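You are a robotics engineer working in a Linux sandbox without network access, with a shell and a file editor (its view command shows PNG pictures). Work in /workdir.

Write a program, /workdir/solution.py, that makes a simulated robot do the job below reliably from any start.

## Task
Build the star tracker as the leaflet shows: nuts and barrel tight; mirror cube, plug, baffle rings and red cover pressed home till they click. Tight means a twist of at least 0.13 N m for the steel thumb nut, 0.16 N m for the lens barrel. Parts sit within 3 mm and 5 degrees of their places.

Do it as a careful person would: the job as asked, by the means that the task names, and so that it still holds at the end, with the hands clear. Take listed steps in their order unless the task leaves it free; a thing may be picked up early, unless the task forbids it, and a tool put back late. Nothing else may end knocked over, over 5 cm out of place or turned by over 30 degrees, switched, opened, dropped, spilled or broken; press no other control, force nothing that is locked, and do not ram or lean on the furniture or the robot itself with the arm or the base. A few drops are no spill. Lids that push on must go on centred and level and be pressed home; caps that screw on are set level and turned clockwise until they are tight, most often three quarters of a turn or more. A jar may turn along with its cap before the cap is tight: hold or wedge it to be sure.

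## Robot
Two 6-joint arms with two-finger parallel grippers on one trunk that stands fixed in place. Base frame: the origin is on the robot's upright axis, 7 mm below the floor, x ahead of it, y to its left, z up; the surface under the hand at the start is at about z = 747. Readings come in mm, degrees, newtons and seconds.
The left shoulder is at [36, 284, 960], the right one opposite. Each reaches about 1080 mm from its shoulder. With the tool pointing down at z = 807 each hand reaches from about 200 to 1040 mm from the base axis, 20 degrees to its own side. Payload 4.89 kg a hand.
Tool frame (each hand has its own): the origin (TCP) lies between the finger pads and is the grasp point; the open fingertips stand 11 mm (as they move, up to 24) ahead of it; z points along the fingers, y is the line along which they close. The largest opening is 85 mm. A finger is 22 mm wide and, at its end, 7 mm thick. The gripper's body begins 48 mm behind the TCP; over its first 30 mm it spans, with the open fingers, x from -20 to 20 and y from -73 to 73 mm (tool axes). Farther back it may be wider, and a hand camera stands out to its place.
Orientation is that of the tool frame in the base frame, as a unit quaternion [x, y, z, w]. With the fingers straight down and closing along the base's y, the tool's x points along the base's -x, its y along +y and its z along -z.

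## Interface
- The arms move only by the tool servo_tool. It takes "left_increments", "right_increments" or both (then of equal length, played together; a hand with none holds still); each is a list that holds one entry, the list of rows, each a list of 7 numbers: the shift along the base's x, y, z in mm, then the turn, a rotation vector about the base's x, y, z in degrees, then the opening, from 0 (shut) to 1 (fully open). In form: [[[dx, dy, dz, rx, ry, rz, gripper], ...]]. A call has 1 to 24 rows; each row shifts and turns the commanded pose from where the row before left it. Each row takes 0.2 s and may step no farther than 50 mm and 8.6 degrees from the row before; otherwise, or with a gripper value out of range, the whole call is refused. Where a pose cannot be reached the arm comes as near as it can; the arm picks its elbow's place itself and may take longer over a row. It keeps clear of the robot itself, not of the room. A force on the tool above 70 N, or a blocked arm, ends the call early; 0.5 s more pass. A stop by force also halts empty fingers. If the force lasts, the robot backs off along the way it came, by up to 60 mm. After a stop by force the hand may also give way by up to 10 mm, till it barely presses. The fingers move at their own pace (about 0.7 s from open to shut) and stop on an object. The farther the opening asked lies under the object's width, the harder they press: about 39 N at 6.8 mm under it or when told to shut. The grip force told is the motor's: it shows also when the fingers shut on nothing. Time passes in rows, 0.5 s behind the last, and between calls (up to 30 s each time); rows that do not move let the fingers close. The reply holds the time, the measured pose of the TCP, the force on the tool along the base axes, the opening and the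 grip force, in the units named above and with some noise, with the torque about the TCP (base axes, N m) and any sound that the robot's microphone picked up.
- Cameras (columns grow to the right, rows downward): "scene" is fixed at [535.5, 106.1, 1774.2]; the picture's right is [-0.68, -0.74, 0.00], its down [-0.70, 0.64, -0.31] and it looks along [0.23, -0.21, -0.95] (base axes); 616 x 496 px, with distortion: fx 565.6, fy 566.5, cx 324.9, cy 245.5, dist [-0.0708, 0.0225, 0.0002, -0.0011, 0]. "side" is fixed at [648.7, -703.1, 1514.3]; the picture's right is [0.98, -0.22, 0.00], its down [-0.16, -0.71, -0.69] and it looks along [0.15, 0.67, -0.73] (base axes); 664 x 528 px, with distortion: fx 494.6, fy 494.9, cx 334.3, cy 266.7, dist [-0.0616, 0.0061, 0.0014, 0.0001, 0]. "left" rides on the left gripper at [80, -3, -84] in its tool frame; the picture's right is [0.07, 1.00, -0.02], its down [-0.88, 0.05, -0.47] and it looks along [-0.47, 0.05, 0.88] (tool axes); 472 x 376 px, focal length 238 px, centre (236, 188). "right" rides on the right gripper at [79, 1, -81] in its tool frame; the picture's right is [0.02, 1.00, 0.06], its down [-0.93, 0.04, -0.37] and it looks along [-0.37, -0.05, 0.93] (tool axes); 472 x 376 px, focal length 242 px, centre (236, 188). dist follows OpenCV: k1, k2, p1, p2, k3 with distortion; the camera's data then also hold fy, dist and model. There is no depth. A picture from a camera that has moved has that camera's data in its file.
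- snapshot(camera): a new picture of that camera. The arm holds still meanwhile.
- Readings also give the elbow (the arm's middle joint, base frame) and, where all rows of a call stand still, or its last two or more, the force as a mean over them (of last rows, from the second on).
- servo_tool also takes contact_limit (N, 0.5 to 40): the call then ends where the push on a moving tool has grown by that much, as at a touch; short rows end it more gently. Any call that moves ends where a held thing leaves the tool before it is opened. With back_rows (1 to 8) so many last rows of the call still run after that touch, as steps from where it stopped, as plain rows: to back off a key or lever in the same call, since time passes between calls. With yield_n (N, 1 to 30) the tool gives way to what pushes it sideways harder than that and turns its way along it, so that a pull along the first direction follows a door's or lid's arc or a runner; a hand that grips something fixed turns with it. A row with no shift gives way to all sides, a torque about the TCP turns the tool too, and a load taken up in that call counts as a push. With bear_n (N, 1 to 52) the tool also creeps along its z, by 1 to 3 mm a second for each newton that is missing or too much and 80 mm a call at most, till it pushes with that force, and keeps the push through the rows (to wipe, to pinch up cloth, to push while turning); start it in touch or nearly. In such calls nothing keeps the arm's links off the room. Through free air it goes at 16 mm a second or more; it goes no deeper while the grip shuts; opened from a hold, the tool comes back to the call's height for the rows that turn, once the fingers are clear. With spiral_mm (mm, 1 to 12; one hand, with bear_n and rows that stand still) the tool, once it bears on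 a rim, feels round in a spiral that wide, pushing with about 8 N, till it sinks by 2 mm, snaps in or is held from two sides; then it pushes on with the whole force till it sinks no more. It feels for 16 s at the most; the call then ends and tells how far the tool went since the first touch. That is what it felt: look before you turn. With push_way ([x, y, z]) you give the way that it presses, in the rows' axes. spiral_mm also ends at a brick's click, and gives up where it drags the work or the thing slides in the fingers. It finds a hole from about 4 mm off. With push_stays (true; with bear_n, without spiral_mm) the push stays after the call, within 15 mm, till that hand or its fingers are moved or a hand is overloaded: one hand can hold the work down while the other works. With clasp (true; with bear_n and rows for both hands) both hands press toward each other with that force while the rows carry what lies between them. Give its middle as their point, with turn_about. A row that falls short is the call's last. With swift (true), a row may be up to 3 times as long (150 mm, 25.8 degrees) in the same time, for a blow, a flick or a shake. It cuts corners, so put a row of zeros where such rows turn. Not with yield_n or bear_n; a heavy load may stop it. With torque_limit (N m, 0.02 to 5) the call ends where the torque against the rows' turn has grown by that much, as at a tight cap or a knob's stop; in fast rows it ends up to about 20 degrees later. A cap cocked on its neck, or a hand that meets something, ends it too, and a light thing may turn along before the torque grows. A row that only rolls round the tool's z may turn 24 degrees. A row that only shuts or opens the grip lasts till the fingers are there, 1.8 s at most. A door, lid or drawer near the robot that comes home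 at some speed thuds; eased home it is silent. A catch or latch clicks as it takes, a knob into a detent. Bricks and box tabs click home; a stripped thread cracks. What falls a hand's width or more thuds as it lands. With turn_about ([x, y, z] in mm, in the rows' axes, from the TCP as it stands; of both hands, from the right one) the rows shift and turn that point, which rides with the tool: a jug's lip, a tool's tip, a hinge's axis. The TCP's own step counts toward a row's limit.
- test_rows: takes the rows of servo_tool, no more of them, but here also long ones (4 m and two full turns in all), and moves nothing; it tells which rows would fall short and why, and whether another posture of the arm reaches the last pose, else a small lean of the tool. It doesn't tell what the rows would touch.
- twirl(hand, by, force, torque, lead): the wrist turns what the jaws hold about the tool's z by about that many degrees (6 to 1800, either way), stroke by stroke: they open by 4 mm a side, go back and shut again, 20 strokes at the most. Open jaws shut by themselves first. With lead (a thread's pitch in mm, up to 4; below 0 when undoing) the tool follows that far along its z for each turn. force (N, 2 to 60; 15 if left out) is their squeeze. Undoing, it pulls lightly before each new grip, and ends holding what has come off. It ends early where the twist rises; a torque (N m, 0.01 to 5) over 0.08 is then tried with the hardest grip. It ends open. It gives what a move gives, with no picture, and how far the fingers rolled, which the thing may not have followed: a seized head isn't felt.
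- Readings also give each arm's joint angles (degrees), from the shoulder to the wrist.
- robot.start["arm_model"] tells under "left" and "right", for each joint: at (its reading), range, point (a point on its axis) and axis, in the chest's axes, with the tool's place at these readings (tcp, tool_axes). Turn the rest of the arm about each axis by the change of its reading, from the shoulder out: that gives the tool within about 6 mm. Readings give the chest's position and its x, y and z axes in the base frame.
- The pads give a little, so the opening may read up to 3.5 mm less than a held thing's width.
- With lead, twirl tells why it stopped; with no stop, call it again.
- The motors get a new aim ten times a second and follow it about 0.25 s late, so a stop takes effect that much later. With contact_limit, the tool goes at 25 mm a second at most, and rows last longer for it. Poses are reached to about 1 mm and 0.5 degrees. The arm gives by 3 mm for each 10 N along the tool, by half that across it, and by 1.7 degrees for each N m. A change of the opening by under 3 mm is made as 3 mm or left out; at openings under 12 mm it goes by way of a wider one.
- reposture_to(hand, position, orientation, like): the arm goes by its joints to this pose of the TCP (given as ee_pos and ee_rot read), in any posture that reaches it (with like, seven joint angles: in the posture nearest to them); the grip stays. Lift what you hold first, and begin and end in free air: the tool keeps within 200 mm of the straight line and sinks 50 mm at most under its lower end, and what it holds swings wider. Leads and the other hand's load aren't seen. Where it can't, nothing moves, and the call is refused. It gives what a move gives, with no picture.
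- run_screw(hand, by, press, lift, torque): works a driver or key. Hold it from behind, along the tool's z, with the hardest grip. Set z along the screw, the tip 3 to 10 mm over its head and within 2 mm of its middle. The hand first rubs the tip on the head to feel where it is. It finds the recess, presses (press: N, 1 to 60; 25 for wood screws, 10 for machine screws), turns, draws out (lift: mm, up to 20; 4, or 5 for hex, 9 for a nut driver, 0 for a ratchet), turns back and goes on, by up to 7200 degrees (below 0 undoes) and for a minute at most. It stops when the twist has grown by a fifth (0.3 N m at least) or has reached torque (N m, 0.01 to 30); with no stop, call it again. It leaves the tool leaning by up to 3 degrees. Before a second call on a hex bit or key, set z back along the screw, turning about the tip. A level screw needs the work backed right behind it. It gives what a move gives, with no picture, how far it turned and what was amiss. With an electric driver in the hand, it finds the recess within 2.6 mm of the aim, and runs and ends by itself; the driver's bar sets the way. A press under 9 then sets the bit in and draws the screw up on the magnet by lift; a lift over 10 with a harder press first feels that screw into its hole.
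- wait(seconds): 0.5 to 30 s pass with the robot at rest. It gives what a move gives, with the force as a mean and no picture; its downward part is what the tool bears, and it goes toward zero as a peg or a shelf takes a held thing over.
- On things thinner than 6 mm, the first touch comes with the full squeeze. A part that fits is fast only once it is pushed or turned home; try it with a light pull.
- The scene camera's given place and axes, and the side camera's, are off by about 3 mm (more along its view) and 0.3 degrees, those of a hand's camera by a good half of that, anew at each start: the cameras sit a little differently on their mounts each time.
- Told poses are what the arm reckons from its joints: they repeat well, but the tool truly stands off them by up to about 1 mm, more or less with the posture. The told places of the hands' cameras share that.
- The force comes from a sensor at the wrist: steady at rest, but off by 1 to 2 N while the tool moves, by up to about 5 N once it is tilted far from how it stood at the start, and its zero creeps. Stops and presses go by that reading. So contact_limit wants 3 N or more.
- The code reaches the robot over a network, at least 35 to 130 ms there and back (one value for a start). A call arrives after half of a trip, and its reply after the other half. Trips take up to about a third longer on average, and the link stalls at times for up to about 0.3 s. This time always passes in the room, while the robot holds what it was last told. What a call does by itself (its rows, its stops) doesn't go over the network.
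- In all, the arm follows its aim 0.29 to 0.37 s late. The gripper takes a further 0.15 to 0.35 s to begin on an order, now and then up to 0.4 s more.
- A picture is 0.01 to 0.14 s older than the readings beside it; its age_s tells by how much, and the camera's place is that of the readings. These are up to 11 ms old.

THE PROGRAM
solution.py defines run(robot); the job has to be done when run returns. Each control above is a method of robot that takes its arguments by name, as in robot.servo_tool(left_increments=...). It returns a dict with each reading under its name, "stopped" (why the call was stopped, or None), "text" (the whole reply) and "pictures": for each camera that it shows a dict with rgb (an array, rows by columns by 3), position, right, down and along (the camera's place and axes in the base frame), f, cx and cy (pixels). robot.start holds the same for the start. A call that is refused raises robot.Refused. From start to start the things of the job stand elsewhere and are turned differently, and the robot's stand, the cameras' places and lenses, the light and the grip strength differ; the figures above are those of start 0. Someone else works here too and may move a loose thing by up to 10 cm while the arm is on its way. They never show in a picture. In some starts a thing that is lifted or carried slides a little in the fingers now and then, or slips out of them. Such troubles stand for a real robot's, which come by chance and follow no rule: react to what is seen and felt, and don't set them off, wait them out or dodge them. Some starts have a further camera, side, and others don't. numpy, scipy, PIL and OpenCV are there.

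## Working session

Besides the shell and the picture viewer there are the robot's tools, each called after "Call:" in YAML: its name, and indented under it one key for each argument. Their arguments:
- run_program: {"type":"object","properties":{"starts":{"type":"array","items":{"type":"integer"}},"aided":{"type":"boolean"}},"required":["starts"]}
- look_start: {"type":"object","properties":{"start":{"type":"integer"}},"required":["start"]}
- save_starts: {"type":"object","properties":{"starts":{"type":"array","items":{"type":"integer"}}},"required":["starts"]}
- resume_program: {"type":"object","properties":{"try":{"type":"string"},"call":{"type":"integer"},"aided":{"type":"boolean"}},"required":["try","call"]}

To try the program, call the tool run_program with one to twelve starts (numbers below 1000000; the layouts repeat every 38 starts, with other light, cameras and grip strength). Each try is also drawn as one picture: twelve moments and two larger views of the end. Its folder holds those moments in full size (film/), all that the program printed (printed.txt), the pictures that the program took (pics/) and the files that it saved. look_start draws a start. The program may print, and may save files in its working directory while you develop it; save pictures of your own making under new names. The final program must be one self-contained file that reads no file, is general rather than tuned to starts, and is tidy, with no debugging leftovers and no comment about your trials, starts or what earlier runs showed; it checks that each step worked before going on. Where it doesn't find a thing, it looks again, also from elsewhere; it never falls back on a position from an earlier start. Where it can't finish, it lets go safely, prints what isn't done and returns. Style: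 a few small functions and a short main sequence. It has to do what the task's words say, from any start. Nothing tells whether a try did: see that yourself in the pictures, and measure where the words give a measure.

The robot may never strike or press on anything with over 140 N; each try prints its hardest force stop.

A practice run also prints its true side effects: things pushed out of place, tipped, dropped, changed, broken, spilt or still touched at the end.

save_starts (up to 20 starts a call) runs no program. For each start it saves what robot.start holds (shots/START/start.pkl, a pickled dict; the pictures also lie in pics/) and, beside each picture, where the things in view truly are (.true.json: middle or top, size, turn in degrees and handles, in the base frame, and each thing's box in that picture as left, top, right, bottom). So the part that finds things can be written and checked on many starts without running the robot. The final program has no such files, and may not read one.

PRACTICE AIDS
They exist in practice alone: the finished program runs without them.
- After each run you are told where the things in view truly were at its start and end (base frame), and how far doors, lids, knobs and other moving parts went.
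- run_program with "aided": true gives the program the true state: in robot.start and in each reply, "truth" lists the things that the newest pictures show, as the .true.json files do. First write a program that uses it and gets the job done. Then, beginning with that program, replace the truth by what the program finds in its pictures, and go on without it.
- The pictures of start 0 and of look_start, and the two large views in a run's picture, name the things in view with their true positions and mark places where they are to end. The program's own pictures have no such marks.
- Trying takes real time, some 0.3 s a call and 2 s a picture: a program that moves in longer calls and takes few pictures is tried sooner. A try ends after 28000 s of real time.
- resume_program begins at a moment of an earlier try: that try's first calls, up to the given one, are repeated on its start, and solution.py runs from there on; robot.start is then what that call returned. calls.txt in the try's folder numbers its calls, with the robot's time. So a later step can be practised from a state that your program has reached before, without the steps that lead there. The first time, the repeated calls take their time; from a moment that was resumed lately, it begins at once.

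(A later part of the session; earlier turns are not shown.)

```bash
cd /workdir && wc -l src/*.py && cat src/a_motion.py src/b_models.py
```

```text
  154 src/a_motion.py
  227 src/b_models.py
  259 src/c_vision.py
  164 src/d_bench.py
  265 src/e_handling.py
  235 src/f_fitting.py
 1304 total
"""Builds the star tracker with two arms, guided by the hand cameras and by touch."""
from collections import namedtuple
from itertools import product

import cv2
import numpy as np
from scipy import ndimage
from scipy.optimize import linear_sum_assignment
from scipy.spatial.transform import Rotation as Rot

UP = np.array([0.0, 0.0, 1.0])
DOWN = Rot.from_quat([0, 1, 0, 0])
STILL = [0.0] * 6
FULL_OPENING = 85.0
ROUGH_TABLE, ROUGH_SCALE = 742.0, 0.96  # first guesses only; both are measured
SURE = 0.45  # the score from which a close view counts as showing a part
ATTEMPTS = 8
CRUISE = 105.0  # at this height over the table an empty hand clears any loose part
AROUND = np.array([[0, 0, 0], [4, 0, 0], [-4, 0, 0], [0, 4, 0], [0, -4, 0]], float)
GIVE = 0.45  # mm by which the commanded pose runs ahead of the tool for each newton of a press


class Trouble(Exception):
    """A step did not work."""


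def wrap(angle, period=360.0):
    return (angle + period / 2) % period - period / 2


def turn(yaw):
    return Rot.from_euler("z", yaw, degrees=True)


def heading(yaw):
    return np.array([np.cos(np.radians(yaw)), np.sin(np.radians(yaw)), 0.0])


def tool(yaw, pitch=0.0):
    """Fingers down and camera behind the heading `yaw`; pitch swings the fingers forward."""
    return turn(yaw) * Rot.from_euler("y", -pitch, degrees=True) * DOWN


def tip_lead(opening):
    """How far the fingertips stand ahead of the TCP."""
    return float(np.interp(opening, [0, 17, 34, 51, 68, 85], [23.8, 24.1, 23.0, 20.9, 16.7, 11.0]))


class Arm:
    """One arm, moved by absolute poses."""

    def __init__(self, robot, name):
        self.robot, self.name, self.reply = robot, name, robot.start
        model = robot.start["arm_model"][name]
        joints = np.array(model["point"] + [model["tcp"]])
        self.shoulder = joints[0] + robot.start["chest position"]
        across = np.array(model["axis"][1])
        self.side_step = (joints[5] - joints[0]) @ across
        self.wrist, self.hand = np.abs(np.array(model["axis"][5:]) @ (joints[7] - joints[5]))
        links = np.diff(joints[2:5], axis=0)
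        self.length = np.linalg.norm(links - np.outer(links @ across, across), axis=1).sum()
        self.opening, self.strain, self.heard = FULL_OPENING, np.zeros(3), ""

    pos = property(lambda self: np.array(self.reply[self.name + "_ee_pos"]))
    rot = property(lambda self: Rot.from_quat(self.reply[self.name + "_ee_rot"]))
    force = property(lambda self: np.array(self.reply[self.name + "_ft_force"]))
    yaw = property(lambda self: self.lean_and_yaw(self.pos, self.rot)[3])
    width = property(lambda self: self.reply[self.name + "_grip_width"])

    def posture(self, pos, rot):
        """The arm's spare reach (mm), its bearing and the wrist's roll (degrees) at a pose."""
        x, _, z = rot.as_matrix().T
        wrist = pos - self.hand * z - self.shoulder
        bearing = np.degrees(np.arctan2(wrist[1], wrist[0])
                             - np.arcsin(self.side_step / np.hypot(*wrist[:2])))
        ahead = np.cross(z, heading(bearing + 90))
        ahead /= np.linalg.norm(ahead)
        end = wrist - self.wrist * ahead
        roll = np.degrees(np.arctan2(np.cross(ahead, x) @ z, -ahead @ x))
        return self.length - np.hypot(end @ heading(bearing), end[2]), bearing, roll

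    def reaches(self, pos, rot, spare=8.0):
        room, _, roll = self.posture(np.asarray(pos, float), rot)
        return room >= spare and abs(roll) < 168

    def lean_and_yaw(self, pos, rot):
        """Splits an orientation into a lean and a yaw within the wrist's range."""
        lean = Rot.align_vectors([rot.apply(UP)], [-UP])[0]
        yaw = (lean.inv() * rot * DOWN.inv()).as_rotvec(degrees=True)[2]
        bearing = self.posture(pos, rot)[1]
        return np.r_[lean.as_rotvec(degrees=True), bearing + wrap(yaw - bearing)]

    def poses_between(self, start, end, step, swing=8.0):
        """Evenly spaced poses that follow `start` and lead to `end`."""
        first, last = (np.r_[pos, self.lean_and_yaw(pos, rot)] for pos, rot in (start, end))
        change = last - first
        count = int(max(np.linalg.norm(change[:3]) / step, (np.linalg.norm(change[3:6]) + abs(change[6])) / swing))
        return [(way[:3], Rot.from_rotvec(way[3:6], degrees=True) * tool(way[6]))
                for way in np.linspace(first, last, count + 2)[1:]]

    def rows_through(self, goals, step):
        poses = [(self.pos, self.rot)]
        for goal in goals:
            poses += self.poses_between(poses[-1], goal, step, 8.3)
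        return [[*(pos - start), *(rot * before.inv()).as_rotvec(degrees=True)]
                for (start, before), (pos, rot) in zip(poses, poses[1:])]

    def play(self, rows, **options):
        """Plays rows at the present opening; gives the reason if they were stopped."""
        if np.any(rows) and self.strain.any():
            rows, self.strain = [[*-self.strain, 0, 0, 0]] + rows, np.zeros(3)
        rows = [[float(v) for v in row] + [min(1.0, self.opening / FULL_OPENING)] for row in rows]
        for i in range(0, len(rows), 24):
            try:
                self.reply = self.robot.servo_tool(**{self.name + "_increments": [rows[i:i + 24]]}, **options)
            except self.robot.Refused as refusal:
                raise Trouble(f"a move was refused: {refusal}") from None
            self.heard += str(self.reply.get("heard", ""))
            if self.reply["stopped"] or "out of reach" in self.reply["text"]:
                break
        return self.reply["stopped"]

    def follow(self, goals, step=40.0):
        stopped = self.play(self.rows_through(goals, step))
        if stopped or np.linalg.norm(self.pos - goals[-1][0]) > 15:
            raise Trouble(f"the {self.name} arm fell short: {stopped or 'out of reach'}")

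    def move(self, pos, rot=None, step=40.0):
        self.follow([(pos, self.rot if rot is None else rot)], step)

    def touch(self, shift, limit=4.0, step=3.0):
        """Goes gently until the tool meets something; tells whether it did."""
        return bool(self.play(self.rows_through([(self.pos + shift, self.rot)], step), contact_limit=limit))

    def press(self, force, way=-UP, shift=np.zeros(3), **options):
        """Pushes with a force along `way`, and keeps pushing until the next move."""
        self.strain = np.zeros(3)
        relaxed = self.play([[*shift, 0, 0, 0]] + [STILL] * 5, bear_n=force, push_way=[float(v) for v in way], **options)
        self.strain = (0 if relaxed or options else GIVE * force) * way

    def relax(self):
        """Takes back what is left of a press."""
        strain, self.strain = self.strain, np.zeros(3)
        if strain.any():
            self.play([[*-strain, 0, 0, 0]])

    def roll(self, angle, rate, **options):
        """Turns the upright tool anticlockwise, at most `rate` degrees a row."""
        count = int(abs(angle) / rate) + 1
        return self.play([[0, 0, 0, 0, 0, angle / count]] * count, **options)

    def jaws(self, opening):
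        self.opening = float(opening)
        self.play([STILL])


# ---------------------------------------------------------------- shapes of the parts

class Solid:
    """An upright cylinder (size: diameter) or box (size: two sides); with no height, an outline."""

    def __init__(self, size, low, high=None, at=(0, 0), colour=None, foot=False):
        self.round = np.isscalar(size)
        self.half = np.broadcast_to(size, 2) / 2
        self.low, self.high = low, low if high is None else high
        self.at, self.colour, self.foot, self.plan = np.array([*at, 0.0]), colour, foot, self
        self.radius = np.hypot(*at) + self.half[0] if self.round else np.linalg.norm(np.abs(at) + self.half)
        sides = np.array([heading(a) for a in np.arange(0, 360, 15 if self.round else 90)])
        extent = self.half[0] * 0.99 if self.round else np.abs(sides[:, :2]) @ self.half
        self.faces = np.vstack([sides, UP, -UP])
        self.limits = np.r_[sides @ self.at + extent, self.high, -self.low] - 0.1

    def moved(self, x, y, z):
        size = 2 * self.half[0] if self.round else 2 * self.half
        return Solid(size, self.low + z, self.high + z, self.at[:2] + [x, y],
                     self.colour if self.colour == "gold" else None, self.foot)

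    def rim(self, gap):
        """Points round the outline at height zero, and the outline's direction at each."""
        if self.round:
            a = np.linspace(0, 2 * np.pi, max(10, int(2 * np.pi * self.half[0] / gap)), endpoint=False)
            out = np.c_[np.cos(a), np.sin(a), 0 * a]
            return self.at + out * self.half[0], np.cross(UP, out)
        points, ways = [], []
        corners = self.corners()
        for a, b in zip(corners, np.roll(corners, -1, axis=0)):
            length = np.linalg.norm(b - a)
            points += list(np.linspace(a, b, max(4, int(length / gap)))[1:-1])
            ways += [(b - a) / length] * (len(points) - len(ways))
        return np.array(points), np.array(ways)

    def gap_to(self, points):
        """The level distance from the outline, below zero inside it."""
        off = np.abs(points - self.at)[..., :2]
        return np.linalg.norm(off, axis=-1) - self.half[0] if self.round else (off - self.half).max(axis=-1)

    def corners(self):
        return self.at + np.array([[1, 1, 0], [-1, 1, 0], [-1, -1, 0], [1, -1, 0]]) * [*self.half, 0]

    def edges(self, eye, gap):
        points, ways = self.rim(gap)
        found = [(points + self.high * UP, ways)] + self.foot * [(points + self.low * UP, ways)]
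        posts = self.corners()
        if self.round:
            to_eye = (eye - self.at)[:2]
            spread = np.arccos(min(1.0, self.half[0] / np.hypot(*to_eye)))
            posts = [self.at + self.half[0] * heading(np.degrees(np.arctan2(*to_eye[::-1]) + side * spread))
                     for side in (-1, 1) if spread > 0.5]
        levels = np.arange(self.high - gap, self.low + gap / 2, -gap)
        found += [(post + np.outer(levels, UP), np.tile(UP, (len(levels), 1))) for post in posts]
        return np.vstack([p for p, _ in found]), np.vstack([w for _, w in found])

    def hides(self, points, eye):
        if self.high == self.low:
            return np.zeros(len(points), bool)
        rate = (eye - points) @ self.faces.T + 1e-9
        reach = (self.limits - points @ self.faces.T) / rate
        return np.where(rate < 0, reach, 0).max(axis=1) < np.where(rate > 0, reach, 1).min(axis=1)


class Bulk(Solid):
    """A solid that takes up room but shows no edges."""

    def edges(self, eye, gap):
        return np.zeros((0, 3)), np.zeros((0, 3))


class Rim(Solid):
    """A thin wall round an open inside."""

    def gap_to(self, points):
        return np.abs(super().gap_to(points) + 2) - 2


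class Lying(Solid):
    """A solid whose axis lies along x, `lift` above the ground."""

    def __init__(self, size, low, high, lift, colour=None):
        super().__init__(size, low, high, (lift, 0), foot=True)
        self.plan = Solid((high - low, 2 * self.half[1]), lift, at=((low + high) / 2, 0), colour=colour)

    def moved(self, x, y, z):
        """The room that it takes up there, turned to lie along y."""
        lift, radius = self.at[0] + z, self.half[0]
        return Bulk(2 * self.plan.half[::-1], lift - radius, lift + radius, (x, y + self.plan.at[0]))

    def edges(self, eye, gap):
        return tuple(a[:, ::-1] for a in super().edges(eye[::-1], gap))

    def hides(self, points, eye):
        return super().hides(points[:, ::-1], eye[::-1])


class Shape:
    """A part at its nominal size; it looks the same after a turn of `period` (0: any turn)."""

    def __init__(self, period, *solids):
        self.period, self.solids = period, solids
        self.faces = [solid.plan for solid in solids if solid.plan.colour]
        self.radius = max(solid.plan.radius for solid in solids)
        self.tops = np.array([s.high if s.plan is s else s.plan.high + s.half[0] for s in solids])

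    def edges(self, eye, gap):
        found = [solid.edges(eye, gap) for solid in self.solids]
        points, ways = np.vstack([p for p, _ in found]), np.vstack([w for _, w in found])
        seen = ~self.hides(points, eye)
        return points[seen], ways[seen]

    def hides(self, points, eye):
        return np.any([solid.hides(points, eye) for solid in self.solids], axis=0)


class Body:
    """A shape at a place."""

    def __init__(self, shape, pos, rot, scale=1.0):
        self.shape, self.pos, self.rot, self.scale = shape, np.array(pos, float), rot, scale

    def at(self, local):
        return self.pos + self.scale * self.rot.apply(local)

    def local(self, points):
        return self.rot.inv().apply(points - self.pos) / self.scale

    def hides(self, points, eye):
        return self.shape.hides(self.local(points), self.local(eye))

    def gaps(self, points):
        """For each solid and point: how far the point lies beside it, and how far above it."""
        local = self.local(points)
        beside = np.array([solid.plan.gap_to(local) for solid in self.shape.solids])
        return self.scale * beside, self.scale * (local[:, 2] - self.shape.tops[:, None])

    def carried(self, pos, rot):
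        """This body, given in a frame, as seen from where that frame has the pose."""
        return Body(self.shape, pos + rot.apply(self.pos), rot * self.rot, self.scale)

    def relative_to(self, pos, rot):
        return self.carried(-rot.inv().apply(pos), rot.inv())

    @property
    def yaw(self):
        x = self.rot.apply([1, 0, 0])
        return float(np.degrees(np.arctan2(x[1], x[0])))


def gripper_shape(opening):
    """The fingers and their links in the tool's frame, a little oversize."""
    tip, solids = tip_lead(opening), [Solid((76, 80), -120, -58), Solid((42, 150), -120, -46)]
    for side in (-1, 1):
        solids += [Solid((25, 11), tip - 40, tip + 2, (0, side * (opening / 2 + 4))),
                   Solid((25, 16), tip - 40, tip - 12, (0, side * (opening / 2 + 8))),
                   Solid((42, 34), -60, tip - 36, (0, side * (opening / 2 + 13)))]
    return Shape(180, *solids)


def gripper_points(opening, closed_to=None):
    """Points on the underside of the fingers, links, body and camera, in the tool's frame."""
    half, tip = opening / 2, tip_lead(closed_to or opening)
    rings = [(11, (closed_to or opening) / 2 + 1, tip), (11, half + 7, tip), (11, half + 12, tip - 14),
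             (20, half + 28, tip - 36), (20, 64 + half / 5, -36), (38, 20, -58)]
    points = [(x * i, y * j, z) for x, y, z in rings for i in (-1, -0.5, 0, 0.5, 1) for j in (-1, 1)]
    return np.array(points + [(x, y, -66) for x in (60, 85, 110) for y in (-25, 0, 25)], float)


def cell_shape(colour):
    return Shape(0, Solid(36.1, 6.3, 16.1, colour=colour, foot=True), Solid(30.3, 16))


def ring_shape(diameter):
    return Shape(0, Solid(diameter + 0.3, 7.8, 22.1, colour="steel", foot=True), Solid(diameter - 6, 22, colour="any"))


def tray_shape(sides):
    return Shape(180, Rim(sides, TRAY_RIM))


# ---------------------------------------------------------------- the parts, in the leaflet's order

# The fingers close across `width`, their tips `tip` above the part's underside; the grip repeats every `period`.
Grip = namedtuple("Grip", "width tip period yaw x", defaults=(0, 0, 0))
# `seat` and `yaw` are in the housing's frame. A part enters its seat `entry` away from it,
# and stands `proud` of it until it is clicked in or screwed down to `twist`.
Part = namedtuple("Part", "name shape grips seat entry proud clicks twist yaw", defaults=(None, 0, 0, False, 0, 0))

TRAY_FLOOR, TRAY_RIM = 4.3, 12.5
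HOUSING = Part("housing", Shape(
    360, Solid((169.2, 99.3), 0, 7.9, colour="any"), Solid((95.5, 55.8), 8, 40.2, colour="gold"),
    Solid((32, 23.4), 8, 30, (-63.8, 0), "gold"), Solid((45.4, 37.4), 40), Solid((8, 8), 30, 37.7, (-68, 0)),
    Bulk(5, 40, 66, (-38, 0)), Bulk(5, 40, 66, (38, 0))),
    [Grip(56, 21, 180)])
BOARD = Part("detector board", Shape(
    180, Solid((44.3, 36.3), 0, 1.6, colour="green"), Solid((18.3, 18.3), 2, 14, colour="steel", foot=True),
    Solid((11.5, 11.5), 14.1, colour="any")),
    [Grip(18, 6.5, 90)], (0, 0, 35.2), 5)
MOUNT = Part("lens mount", Shape(
    180, Solid((96.2, 52.3), 0, 11.9, colour="gold"), Solid(35.8, 12, 20, colour="any"), Solid(29.2, 20),
    Solid(5.2, 11.9, at=(38, 0)), Solid(5.2, 11.9, at=(-38, 0))),
    [Grip(52, 2.5, 180), Grip(35.5, 13.5)], (0, 0, 40.2), 26)
NUT_SHAPE = Shape(0, Solid(17.4, 8, 19, colour="steel"), Solid(5, 19, colour="any"))
NUTS = [Part(name + " thumb nut", NUT_SHAPE, [Grip(18, 11)], (x, 0, 52.2), 14, 6, twist=0.13)
        for name, x in (("far", -38), ("near", 38))]
PLUG = Part("plug", Shape(
    360, Lying(16.4, -13, 8, 8, "gold"), Lying((16, 16), 3.5, 8, 8), Lying(14, 8, 16.5, 8, "any"),
    Lying(4.2, 16.5, 23, 8, "any")),
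    [Grip(16, 2.5, 360, 0, -2), Grip(16, 2.5, 360, 180, -2), Grip(37, 2.5, 180, 90, 5)],
    (24.4, -44.5, 16), 8, clicks=True, yaw=90)
CUBE = Part("mirror cube", Shape(90, Solid((18.4, 18.4), 0.5, 18.1, colour="mirror", foot=True)),
            [Grip(18, 9.5, 90)], (-68, 0, 30), 8, 1.5, clicks=True)
CELLS = [Part(colour + " lens cell", cell_shape(colour), [Grip(36, 7.5)], (0, 0, 54.6 + 11 * i), 6)
         for i, colour in enumerate(("purple", "green", "blue", "red"))]
BARREL = Part("lens barrel", Shape(0, Solid(44.7, 0, 62.1, colour="black", foot=True), Solid(37.5, 62, colour="any")),
              [Grip(45, 42)], (0, 0, 52.6), 51, 4, twist=0.16)
RINGS = [Part(size + " baffle ring", ring_shape(45 + 4 * i), [Grip(45 + 4 * i, 9.5)], (0, 0, 108.6 + 16 * i), 6, 1.5, True)
         for i, size in enumerate(("smallest", "small", "large", "largest"))]
COVER = Part("red cover", Shape(0, Solid(57, 6.3, 15, colour="red", foot=True)),
             [Grip(57, 7.5)], (0, 0, 172.8), 6, 1.5, clicks=True)

STEPS = [BOARD, MOUNT, *NUTS, PLUG, CUBE, *CELLS, BARREL, *RINGS, COVER]
# Parts that may be taken for each other; those easiest to recognise come first.
FAMILIES = [[HOUSING], [MOUNT], [COVER], RINGS, [BOARD], CELLS, [BARREL], [PLUG], NUTS, [CUBE]]
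```

```bash
cd /workdir && cat src/f_fitting.py
```

```text
# ---------------------------------------------------------------- fitting

def seat_pose(bench, hand):
    """The tool's pose with its load in the seat, turned as little as the part allows."""
    part, housing = hand.part, bench.housing
    poses = [hand.pose_for(housing.at(part.seat), housing.rot * turn(part.yaw + yaw))
             for yaw in range(0, 360, part.shape.period or 180)]
    return min(poses, key=lambda pose: (pose[1] * tool(housing.yaw + 170).inv()).magnitude())


def check_load(hand, view):
    """Looks how the load sits in the fingers, and allows for it if it has slid."""
    if not hand.has_load():
        raise Trouble(f"the {hand.part.name} slipped out")
    held, into_load = hand.held, hand.load.rot.inv()
    options = dict(shift=(2, 0.5, 0.7), tilt=(0.5, 3, 0.5), axes=hand.rot.as_matrix().T, spans=(7, 5, 4, 3, 2, 1.5))
    support, seen = best_fit(held, view, AROUND[:1], **options)
    slid_support, slid = best_fit(held, view, into_load.apply(list(product((-4, 0, 4), [0], (0, 3, 6)))), **options)
    if slid_support > support + 0.12:
        support, seen = slid_support, slid
    if support < 0.4 or np.degrees((seen.rot * held.rot.inv()).magnitude()) > 6:
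        raise Trouble(f"the {hand.part.name} sits askew in the fingers")
    if np.linalg.norm(seen.pos - held.pos) > 2:
        hand.load.pos += hand.rot.inv().apply(seen.pos - held.pos)


def line_up(bench, hand, way):
    """Holds the load just short of its seat, which it enters along `way`; gives the tool's place at the seat."""
    entry = hand.part.entry * bench.scale
    for _ in range(3):
        aim, rot = seat_pose(bench, hand)
        bench.travel(hand, aim - (entry + 12) * way + 12 * UP, rot)
        view = hand.view()
        check_load(hand, view)
        view.screens.append(hand.held)
        if not check_housing(bench, view):
            _, seen = best_offer(bench.photograph().find(bench.housing.shape, bench.table, bench.scale))
            bench.bodies[HOUSING.name] = seen or bench.housing
            continue
        pos, rot = seat_pose(bench, hand)
        if level_distance(pos, aim) < 15:
            for gap in (12, 7, 3):
                hand.move(pos - (entry + gap) * way, rot, 8)
            return pos
    raise Trouble("the housing is not where it was")


def let_go(hand, rise):
    hand.part = None
    hand.jaws(hand.width + 8)
    hand.move(hand.pos + rise * UP, step=10)


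def lower_into_seat(bench, hand):
    part = hand.part
    depth = line_up(bench, hand, -UP)[2] + part.proud * bench.scale
    hand.touch((depth - 4 - hand.pos[2]) * UP)
    hand.press(8)
    if hand.pos[2] > depth + 2.5:
        hand.press(20 if part.clicks else 10, spiral_mm=3)
    if hand.pos[2] > depth + 2.5 and not clicked(hand) or not hand.has_load():
        raise Trouble(f"the {part.name} did not go in")
    return depth


def clicked(hand):
    return "snap" in hand.heard or "click" in hand.heard


def screw_down(bench, hand, part):
    """Turns a part in its seat clockwise, stroke by stroke; tells whether it ends tight."""
    grip = part.grips[0]
    gap = grip.width * bench.scale + 8

    def stroke(angle, rate, twist):
        hand.roll(min(angle, 158 - hand.posture(hand.pos, hand.rot)[2]), 22)
        hand.jaws(0)
        stopped = hand.roll(-angle, rate, torque_limit=twist)
        hand.jaws(gap)
        return "torque" in (stopped or "")

    hand.jaws(gap)
    hand.move(*grip_pose(bench.seated, grip, hand.yaw, 0), step=8)
    if not any(stroke(315, 20, 0.1) for _ in range(14)):
        return False
    stroke(50, 3, part.twist + 0.08)
    return any(stroke(30, 2, part.twist + 0.02) for _ in range(3))


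def press_home(bench, hand, part):
    """Rests the fingertips on a part in its seat and presses if it has not clicked; gives how much too high it stands."""
    width = part.grips[0].width
    height = max(solid.high for solid in part.shape.solids if abs(2 * solid.half[1] - width) < 1)
    opening = 0 if part in (CUBE, COVER) else max(12, width * bench.scale - 13)
    top = bench.seated.at([0, 0, height]) + tip_lead(opening) * UP
    hand.move(np.r_[top[:2], max(top[2], hand.pos[2] + height - part.grips[0].tip) + 7], step=10)
    hand.jaws(opening)
    hand.touch(top - 5 * UP - hand.pos, step=2)
    excess = hand.pos[2] - top[2]
    for force in (36, 52):
        if part.clicks and not clicked(hand) and 0.7 < excess < 7:
            hand.press(force)
    hand.opening += 4
    hand.move(hand.pos + 15 * UP, step=15)
    return excess


def set_in(bench, hand, part):
    """Puts the load into its seat from above and lets go of it."""
    depth = lower_into_seat(bench, hand)
    for force in (18, 27, 36, 45, 52):
        if part.clicks and not clicked(hand) and hand.pos[2] > depth - 7:
            hand.press(force)
    if part.twist:
        hand.roll(-90, 15, torque_limit=0.1)
    hand.relax()
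    release(bench, hand)


def release(bench, hand):
    seat = np.r_[hand.held.pos[:2], bench.housing.at(hand.part.seat)[2]]
    bench.fitter, bench.seated = hand, Body(hand.part.shape, seat, bench.housing.rot, bench.scale)
    hand.part = None
    hand.jaws(hand.width + 8)


def push_plug(bench, hand, way):
    """Pushes the plug, straight and ever harder, while the other hand backs the housing."""
    backer, unloaded = bench.hands[1], hand.force
    backer.opening = 24
    bench.travel(backer, *backing_pose(bench.housing, 6))
    backer.touch(-9 * way, 3, 1)
    hand.touch(12 * way, 3, 1)
    for force in (8, 16, 25, 33, 40, 46, 52, 52):
        if not clicked(hand):
            aside = hand.force - unloaded
            hand.press(force, way, 0.25 * (aside - (aside @ way) * way))
    hand.relax()
    backer.move(backer.pos + 10 * way)
    bench.park(but=hand)


def plug_in(bench, hand, part):
    """Pushes the plug home; one that sticks half way is gripped afresh and pushed again."""
    way = heading(bench.housing.yaw + part.yaw)
    line_up(bench, hand, way)
    for _ in range(3):
        push_plug(bench, hand, way)
        if clicked(hand):
            break
        hand.move(hand.pos - 20 * way, step=5)
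        check_housing(bench, hand.view())
        (pos, rot), way = seat_pose(bench, hand), heading(bench.housing.yaw + part.yaw)
        if level_distance(pos, hand.pos) > 11:
            raise Trouble("the plug missed its socket")
        hand.jaws(hand.width + 8)
        hand.move(pos - 4 * way, rot, 4)
        hand.jaws(0)
    release(bench, hand)
    hand.move(hand.pos + 50 * UP, step=10)


def take_back(bench, hand, part, excess):
    """Takes a part that sits too high out of its seat again."""
    body, bench.seated = bench.seated.carried(excess * UP, turn(0)), None
    width = part.grips[0].width * bench.scale
    hand.roll(-150 - hand.posture(hand.pos, hand.rot)[2], 22)
    grasp = Grasp(0, hand, *grip_pose(body, part.grips[0], body.yaw + 90 * np.ceil((hand.yaw - body.yaw) / 90), 0),
                  width, width + 12, True)
    seize(bench, part, body, grasp)
    if part.twist:
        hand.roll(150 - hand.posture(hand.pos, hand.rot)[2], 15)
    if hand.touch(8 * UP):
        release(bench, hand)


def make_fast(bench, hand, part):
    """Screws or presses a part in its seat home; tells whether it is there and holds."""
    tight = not part.twist or screw_down(bench, hand, part)
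    excess = press_home(bench, hand, part)
    if part.clicks and clicked(hand):
        return True
    if excess > 2.5:
        take_back(bench, hand, part, excess)
    elif excess < -2.5:
        bench.seated = None
    return tight and -2.5 < excess < (0.7 if part.clicks else 2.5)


def build_in(bench, part):
    if bench.seated is None:
        hand = fetch(bench, part)
        hand.heard = ""
        (plug_in if part is PLUG else set_in)(bench, hand, part)
    if not (clicked(bench.fitter) if part is PLUG else make_fast(bench, bench.fitter, part)):
        raise Trouble(f"the {part.name} is not home")
    bench.seated = None
    bench.housing.shape = Shape(360, *bench.housing.shape.solids, *(s.moved(*part.seat) for s in part.shape.solids))


def recover(bench):
    """Empties the hands and lifts them clear."""
    for hand in bench.hands:
        if hand.resting:
            continue
        hand.play([STILL])
        if hand.has_load():
            put_aside(bench, hand)
        else:
            let_go(hand, 30)


def attempt(bench, step, *arguments):
    for _ in range(ATTEMPTS):
        try:
            step(bench, *arguments)
            return True
        except Trouble as trouble:
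            print("Trying again:", trouble)
        try:
            recover(bench)
        except Trouble as trouble:
            print("While letting go:", trouble)
    return False


def run(robot):
    bench, to_do = Bench(robot), list(STEPS)
    if attempt(bench, set_up):
        while to_do and attempt(bench, build_in, to_do[0]):
            to_do.pop(0)
    attempt(bench, Bench.park)
    print("Not done: " + ", ".join(part.name for part in to_do) if to_do else "The star tracker is built.")
```

```bash
cd /workdir && cat src/e_handling.py
```

```text
# ---------------------------------------------------------------- picking up and setting down

Grasp = namedtuple("Grasp", "cost hand pos rot width opening ready")
HOVER = 42.0


def grip_pose(body, grip, yaw, pitch):
    """The tool's pose for a grip; a pitched finger takes the part with its lower corner."""
    rot, width = tool(yaw, pitch), grip.width * body.scale
    contact = body.at([grip.x, 0, grip.tip]) + 5 * abs(np.sin(np.radians(pitch))) * UP
    return contact - rot.apply([6 * np.sign(pitch), 0, tip_lead(width)]), rot


def fitters(bench, part):
    """The hands that can fit a part."""
    if part is HOUSING:
        return bench.hands
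    over = bench.housing.at(part.seat) + (part.entry + part.grips[0].tip + 50) * UP
    return bench.hands[:1] if part is PLUG else [hand for hand in bench.hands if hand.reaches(over, DOWN, 4)]


def plan_grasp(bench, part):
    """The best way to take a part; `ready` tells whether it can be fitted from that grasp."""
    body, grasps = bench.bodies[part.name], []
    for pitch, hand, grip in product((0, -12, 12, -22, 22, -32, 32, -42), bench.hands, part.grips):
        ready = pitch == 0 and grip is part.grips[0] and hand in fitters(bench, part)
        base = 12 * (not ready) + abs(pitch) / 5 + max(0, pitch) / 10 + 2 * (grip is not part.grips[0]) + 2 * hand.resting
        if any(grasp.cost < base for grasp in grasps):
            continue
        for yaw in bool(grip.period) * body.yaw + grip.yaw + np.arange(0, 360, grip.period or 15):
            (pos, rot), width = grip_pose(body, grip, yaw, pitch), grip.width * body.scale
            if not (hand.reaches(pos, rot) and hand.reaches(pos + HOVER * UP, rot, 4)):
                continue
            spare, _, roll = hand.posture(pos, rot)
            effort = abs(roll) / 150 + (rot * hand.rot.inv()).magnitude() / 3 + max(0, 25 - spare) / 10
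            snags = sum(level_distance(p, pos) < 12 and abs(r.apply([0, 1, 0]) @ rot.apply([0, 1, 0])) > 0.9
                        for p, r in bench.snags)
            for slack in (12, 6):
                room = bench.clearance(pos + rot.apply(gripper_points(width + slack, width)), part.name)
                cost = base + effort + 15 * snags + (12 - slack) / 3 + max(0, 5 - room) + 8 * max(0, 1.5 - room)
                grasps.append(Grasp(cost, hand, pos, rot, width, width + slack, ready))
    if not grasps:
        bench.decoys.append((part.name, bench.bodies.pop(part.name).pos))
        raise Trouble(f"the {part.name} is out of reach")
    return min(grasps, key=lambda grasp: grasp.cost)


def approach(bench, part):
    """Brings a hand over a part and measures it from there."""
    bench.find(part)
    grasp = plan_grasp(bench, part)
    for _ in range(3):
        hand = grasp.hand
        bench.park(but=hand)
        hand.opening = min(FULL_OPENING, grasp.width + 45)
        bench.travel(hand, grasp.pos + HOVER * UP, grasp.rot)
        bench.inspect(hand.view(), part)
        grasp = plan_grasp(bench, part)
        if grasp.hand is hand and (grasp.rot * hand.rot.inv()).magnitude() < 0.6:
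            return grasp
    raise Trouble(f"no steady view of the {part.name}")


def seize(bench, part, body, grasp, tolerance=3.0):
    """Lowers the fingers round a part and grips it."""
    hand = grasp.hand
    over = body.pos[2] + part.shape.tops.max() * body.scale + 6 + tip_lead(0) - grasp.pos[2]
    hand.opening = grasp.opening
    hand.move(grasp.pos + min(HOVER, over + 12) * UP, grasp.rot, 15)
    hand.move(grasp.pos + min(HOVER, over) * UP, grasp.rot, 15)
    hand.touch(grasp.pos - hand.pos, 5, 4)
    if hand.pos[2] > grasp.pos[2] + 2:
        bench.snags.append((grasp.pos, grasp.rot))
        raise Trouble(f"the fingers met something beside the {part.name}")
    hand.jaws(0)
    if abs(hand.width - grasp.width) > tolerance:
        raise Trouble(f"the fingers missed the {part.name}")
    if not part.shape.period:
        body.rot = turn(hand.yaw)
    bench.bodies.pop(part.name, None)
    hand.part, hand.load, hand.squeezed = part, body.relative_to(hand.pos, hand.rot), hand.width
    if grasp.ready:
        hand.load.pos[1], hand.load.rot = 0, DOWN.inv() * turn(90 * round((180 - hand.load.yaw) / 90))
    return hand


def lift(hand):
    hand.move(hand.pos + 20 * UP, step=8)
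    if not hand.has_load():
        raise Trouble(f"the {hand.part.name} slipped out")


def set_down(bench, hand, spot, rot):
    pos, tool_rot = hand.pose_for(spot, rot)
    bench.travel(hand, pos + 14 * UP, tool_rot)
    hand.touch(-20 * UP)
    if not hand.has_load():
        raise Trouble(f"the {hand.part.name} slipped out")
    bench.bodies[hand.part.name], hand.part = Body(hand.load.shape, spot, rot, bench.scale), None
    hand.jaws(hand.width + 12)
    hand.move(hand.pos + 30 * UP, step=15)


def free_spots(bench):
    """Places on the table or on a tray's floor, each with its distance from the nearest thing."""
    spots = bench.map.grid[::6, ::6].reshape(-1, 3)
    spots = spots[(bench.map.read(bench.map.to_edge, spots) > 50) & (bench.map.read(bench.map.to_leaflet, spots) > 90)]
    gaps = [body.gaps(spots)[0].min(axis=0) for body in bench.trays + list(bench.bodies.values())]
    return spots, np.min(gaps + [bench.map.read(bench.map.to_edge, spots)], axis=0)


def put_aside(bench, hand):
    """Sets the load down where an upright hand can take it to its seat."""
    part, takers = hand.part, fitters(bench, hand.part) or [hand]
    spots, room = free_spots(bench)
    need = max(hand.load.shape.radius + 8, part.grips[0].width / 2 + 24)
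    order = np.argsort(level_distance(spots, hand.pos) + 20 * np.maximum(0, need + 6 - room))
    for spot, swing in product(spots[order], (0, 45, -45, 90, -90, 135, -135, 180)):
        spot, yaw = np.r_[spot[:2], bench.floor(spot)], swing - part.yaw
        again = grip_pose(Body(None, spot, turn(yaw), bench.scale), part.grips[0], yaw * (part is PLUG), 0)
        pos, rot = hand.pose_for(spot, turn(yaw))
        if any(taker.reaches(again[0] + HOVER * UP, again[1], 30) for taker in takers) \
                and hand.reaches(pos + HOVER * UP, rot, 20) \
                and bench.clearance(pos + rot.apply(gripper_points(hand.width + 14))) > 4:
            return set_down(bench, hand, spot, turn(yaw))
    raise Trouble(f"no room to set the {part.name} down")


def fetch(bench, part):
    """Takes a part in the grasp that it is fitted from; gives the hand."""
    for _ in range(3):
        grasp = approach(bench, part)
        hand = seize(bench, part, bench.bodies[part.name], grasp)
        lift(hand)
        if grasp.ready:
            return hand
        put_aside(bench, hand)
    raise Trouble(f"no upright grasp on the {part.name}")


# ---------------------------------------------------------------- setting up

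def backing_pose(housing, gap):
    """Where the right hand's fingertips back the wall opposite the plug."""
    rot = tool(housing.yaw - 90, 25)
    return housing.at([PLUG.seat[0], 28 + gap, 25]) - rot.apply([-11, 0, tip_lead(24)]), rot


def work_place(bench):
    """A pose for the housing that both hands reach, with its socket towards the left one."""
    spots, room = free_spots(bench)
    spots = np.array([np.r_[spot[:2], bench.table] for spot in spots[room > 46]
                      if all(level_distance(spot, hand.shoulder) < 1000 for hand in bench.hands)
                      and bench.floor(spot) == bench.table]).reshape(-1, 3)
    spare = np.array([min(hand.posture(spot + height * UP, DOWN)[0] for hand, height in zip(bench.hands, (170, 235)))
                      for spot in spots])
    places, outline = [], HOUSING.shape.solids[0].rim(10)[0] * 1.03
    for (spot, reach), yaw in product(zip(spots[spare > 10], spare[spare > 10]), range(135, 226, 15)):
        body = Body(HOUSING.shape, spot, turn(yaw), bench.scale)
        edge = bench.map.read(bench.map.to_edge, body.at(outline)).min()
        gap = min(edge, bench.clearance(body.at(outline)))
        if gap > 4:
            plugging = body.at([PLUG.seat[0], -70, 42]), tool(yaw + 90)
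            hands = min(bench.clearance(pos + rot.apply(gripper_points(40))) for pos, rot in (backing_pose(body, 8), plugging))
            places.append((min(gap, 20) + 0.15 * min(edge, 70) + 0.4 * min(reach, 70) + 2 * min(hands, 8)
                           - 0.1 * abs(yaw - 180), body))
    if not places:
        raise Trouble("no place for the housing that both hands reach")
    return max(places, key=lambda place: place[0])[1]


def take_housing(bench):
    """Finds and grips the housing; its width gives the parts' scale, and so the table's height."""
    bench.bodies.clear()
    bench.map = bench.photograph()
    bench.survey(bench.map, [HOUSING])
    bench.find(HOUSING)
    bench.trays = bench.map.trays(bench.housing)
    grasp = plan_grasp(bench, HOUSING)
    grasp.hand.opening = FULL_OPENING
    bench.travel(grasp.hand, grasp.pos + 1.3 * HOVER * UP, grasp.rot)
    view = grasp.hand.view()
    score, body = best_offer(bench.spot(HOUSING.shape, view, bench.housing.pos + rise * UP, 35)
                             for rise in range(-24, 25, 8))
    if score < SURE or fit(body, [view], (3, 3, 5)) < 0.55:
        raise Trouble("the housing is not where it seemed to be")
    bench.bodies[HOUSING.name] = body
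    grasp = plan_grasp(bench, HOUSING)
    bench.park(but=grasp.hand)
    bench.travel(grasp.hand, grasp.pos + HOVER * UP, grasp.rot)
    hand = seize(bench, HOUSING, body, grasp._replace(opening=74), tolerance=7)
    bench.scale = hand.width / HOUSING.grips[0].width
    body = Body(body.shape, view.eye + (body.pos - view.eye) * bench.scale / body.scale, body.rot, bench.scale)
    bench.table, hand.load = body.pos[2], body.relative_to(hand.pos, hand.rot)
    return hand


def map_parts(bench, housing):
    """Corrects the scene camera by the housing's measured place, then finds the trays and the parts."""
    view = bench.map.view
    _, seen = best_offer(search(housing.shape, view, [housing.pos], 30, bench.table, bench.scale, 1.5))
    if seen is None or best_fit(seen, view)[0] < SURE:
        raise Trouble("the housing has been moved")
    bench.scene_trim[:3] += view.told_axes @ (housing.pos - seen.pos)
    bench.map = TableMap(view, bench.table + 8)
    bench.bodies[HOUSING.name], bench.trays = housing, bench.map.trays(housing)
    bench.survey(bench.map, STEPS)
    del bench.bodies[HOUSING.name]


def check_housing(bench, view):
    """Measures the housing anew; tells whether the view shows it clearly."""
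    def measured(guess):
        return best_fit(guess, view, np.vstack([AROUND, 2.2 * AROUND[1:]]), spans=(8, 6, 4, 3, 2, 1.5))

    support, seen = measured(bench.housing)
    if support < 0.65:
        guesses = search(seen.shape, view, [bench.housing.pos], 110, bench.table, bench.scale, 1.6, 3)
        support, seen = best_offer([(support, seen)] + [measured(guess) for _, guess in guesses])
    if support > 0.55:
        bench.bodies[HOUSING.name] = seen
    return support > 0.55


def feel_height(bench, hand):
    """Touches the housing's top to learn the table's height."""
    top = bench.housing.at([0, 0, 40]) + tip_lead(40) * UP
    hand.opening = 39 * bench.scale
    bench.travel(hand, top + 10 * UP, tool(bench.housing.yaw + 180))
    if not hand.touch(-20 * UP, step=2):
        raise Trouble("the housing is not under the fingers")
    rise = hand.pos[2] - top[2]
    bench.table += rise
    for body in bench.trays + list(bench.bodies.values()):
        body.pos[2] += rise


def calibrate(bench, hand):
    """Looks at the housing from all round to learn how the hand's camera sits."""
    bench.park(but=hand)
    hand.opening, views = FULL_OPENING, []
    bearing = hand.posture(bench.housing.pos, DOWN)[1]
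    for swing, height in ((120, 105), (40, 150), (-40, 105), (-120, 130)):
        bench.travel(hand, bench.housing.pos + height * UP, tool(bearing + swing))
        views.append(hand.view())
    if fit(bench.housing, views, trim=(1.7, 1.7, 2.5, 0.003, 0.003, 0.003), spans=(12, 10, 8, 6, 5, 4, 3, 2, 2, 1.5)) < 0.65:
        hand.trim[:] = 0
        raise Trouble("the views of the housing disagree")


def set_up(bench):
    """Finds all parts, stands the housing where both hands can work, and calibrates."""
    hand = take_housing(bench)
    map_parts(bench, hand.held)
    place = work_place(bench)
    lift(hand)
    set_down(bench, hand, place.pos, place.rot)
    hand.move(hand.pos + 20 * UP)
    if not check_housing(bench, hand.view()):
        raise Trouble("the housing is not where it was set down")
    feel_height(bench, hand)
    for hand in sorted(bench.hands, key=lambda hand: hand.name == "left"):
        calibrate(bench, hand)
```

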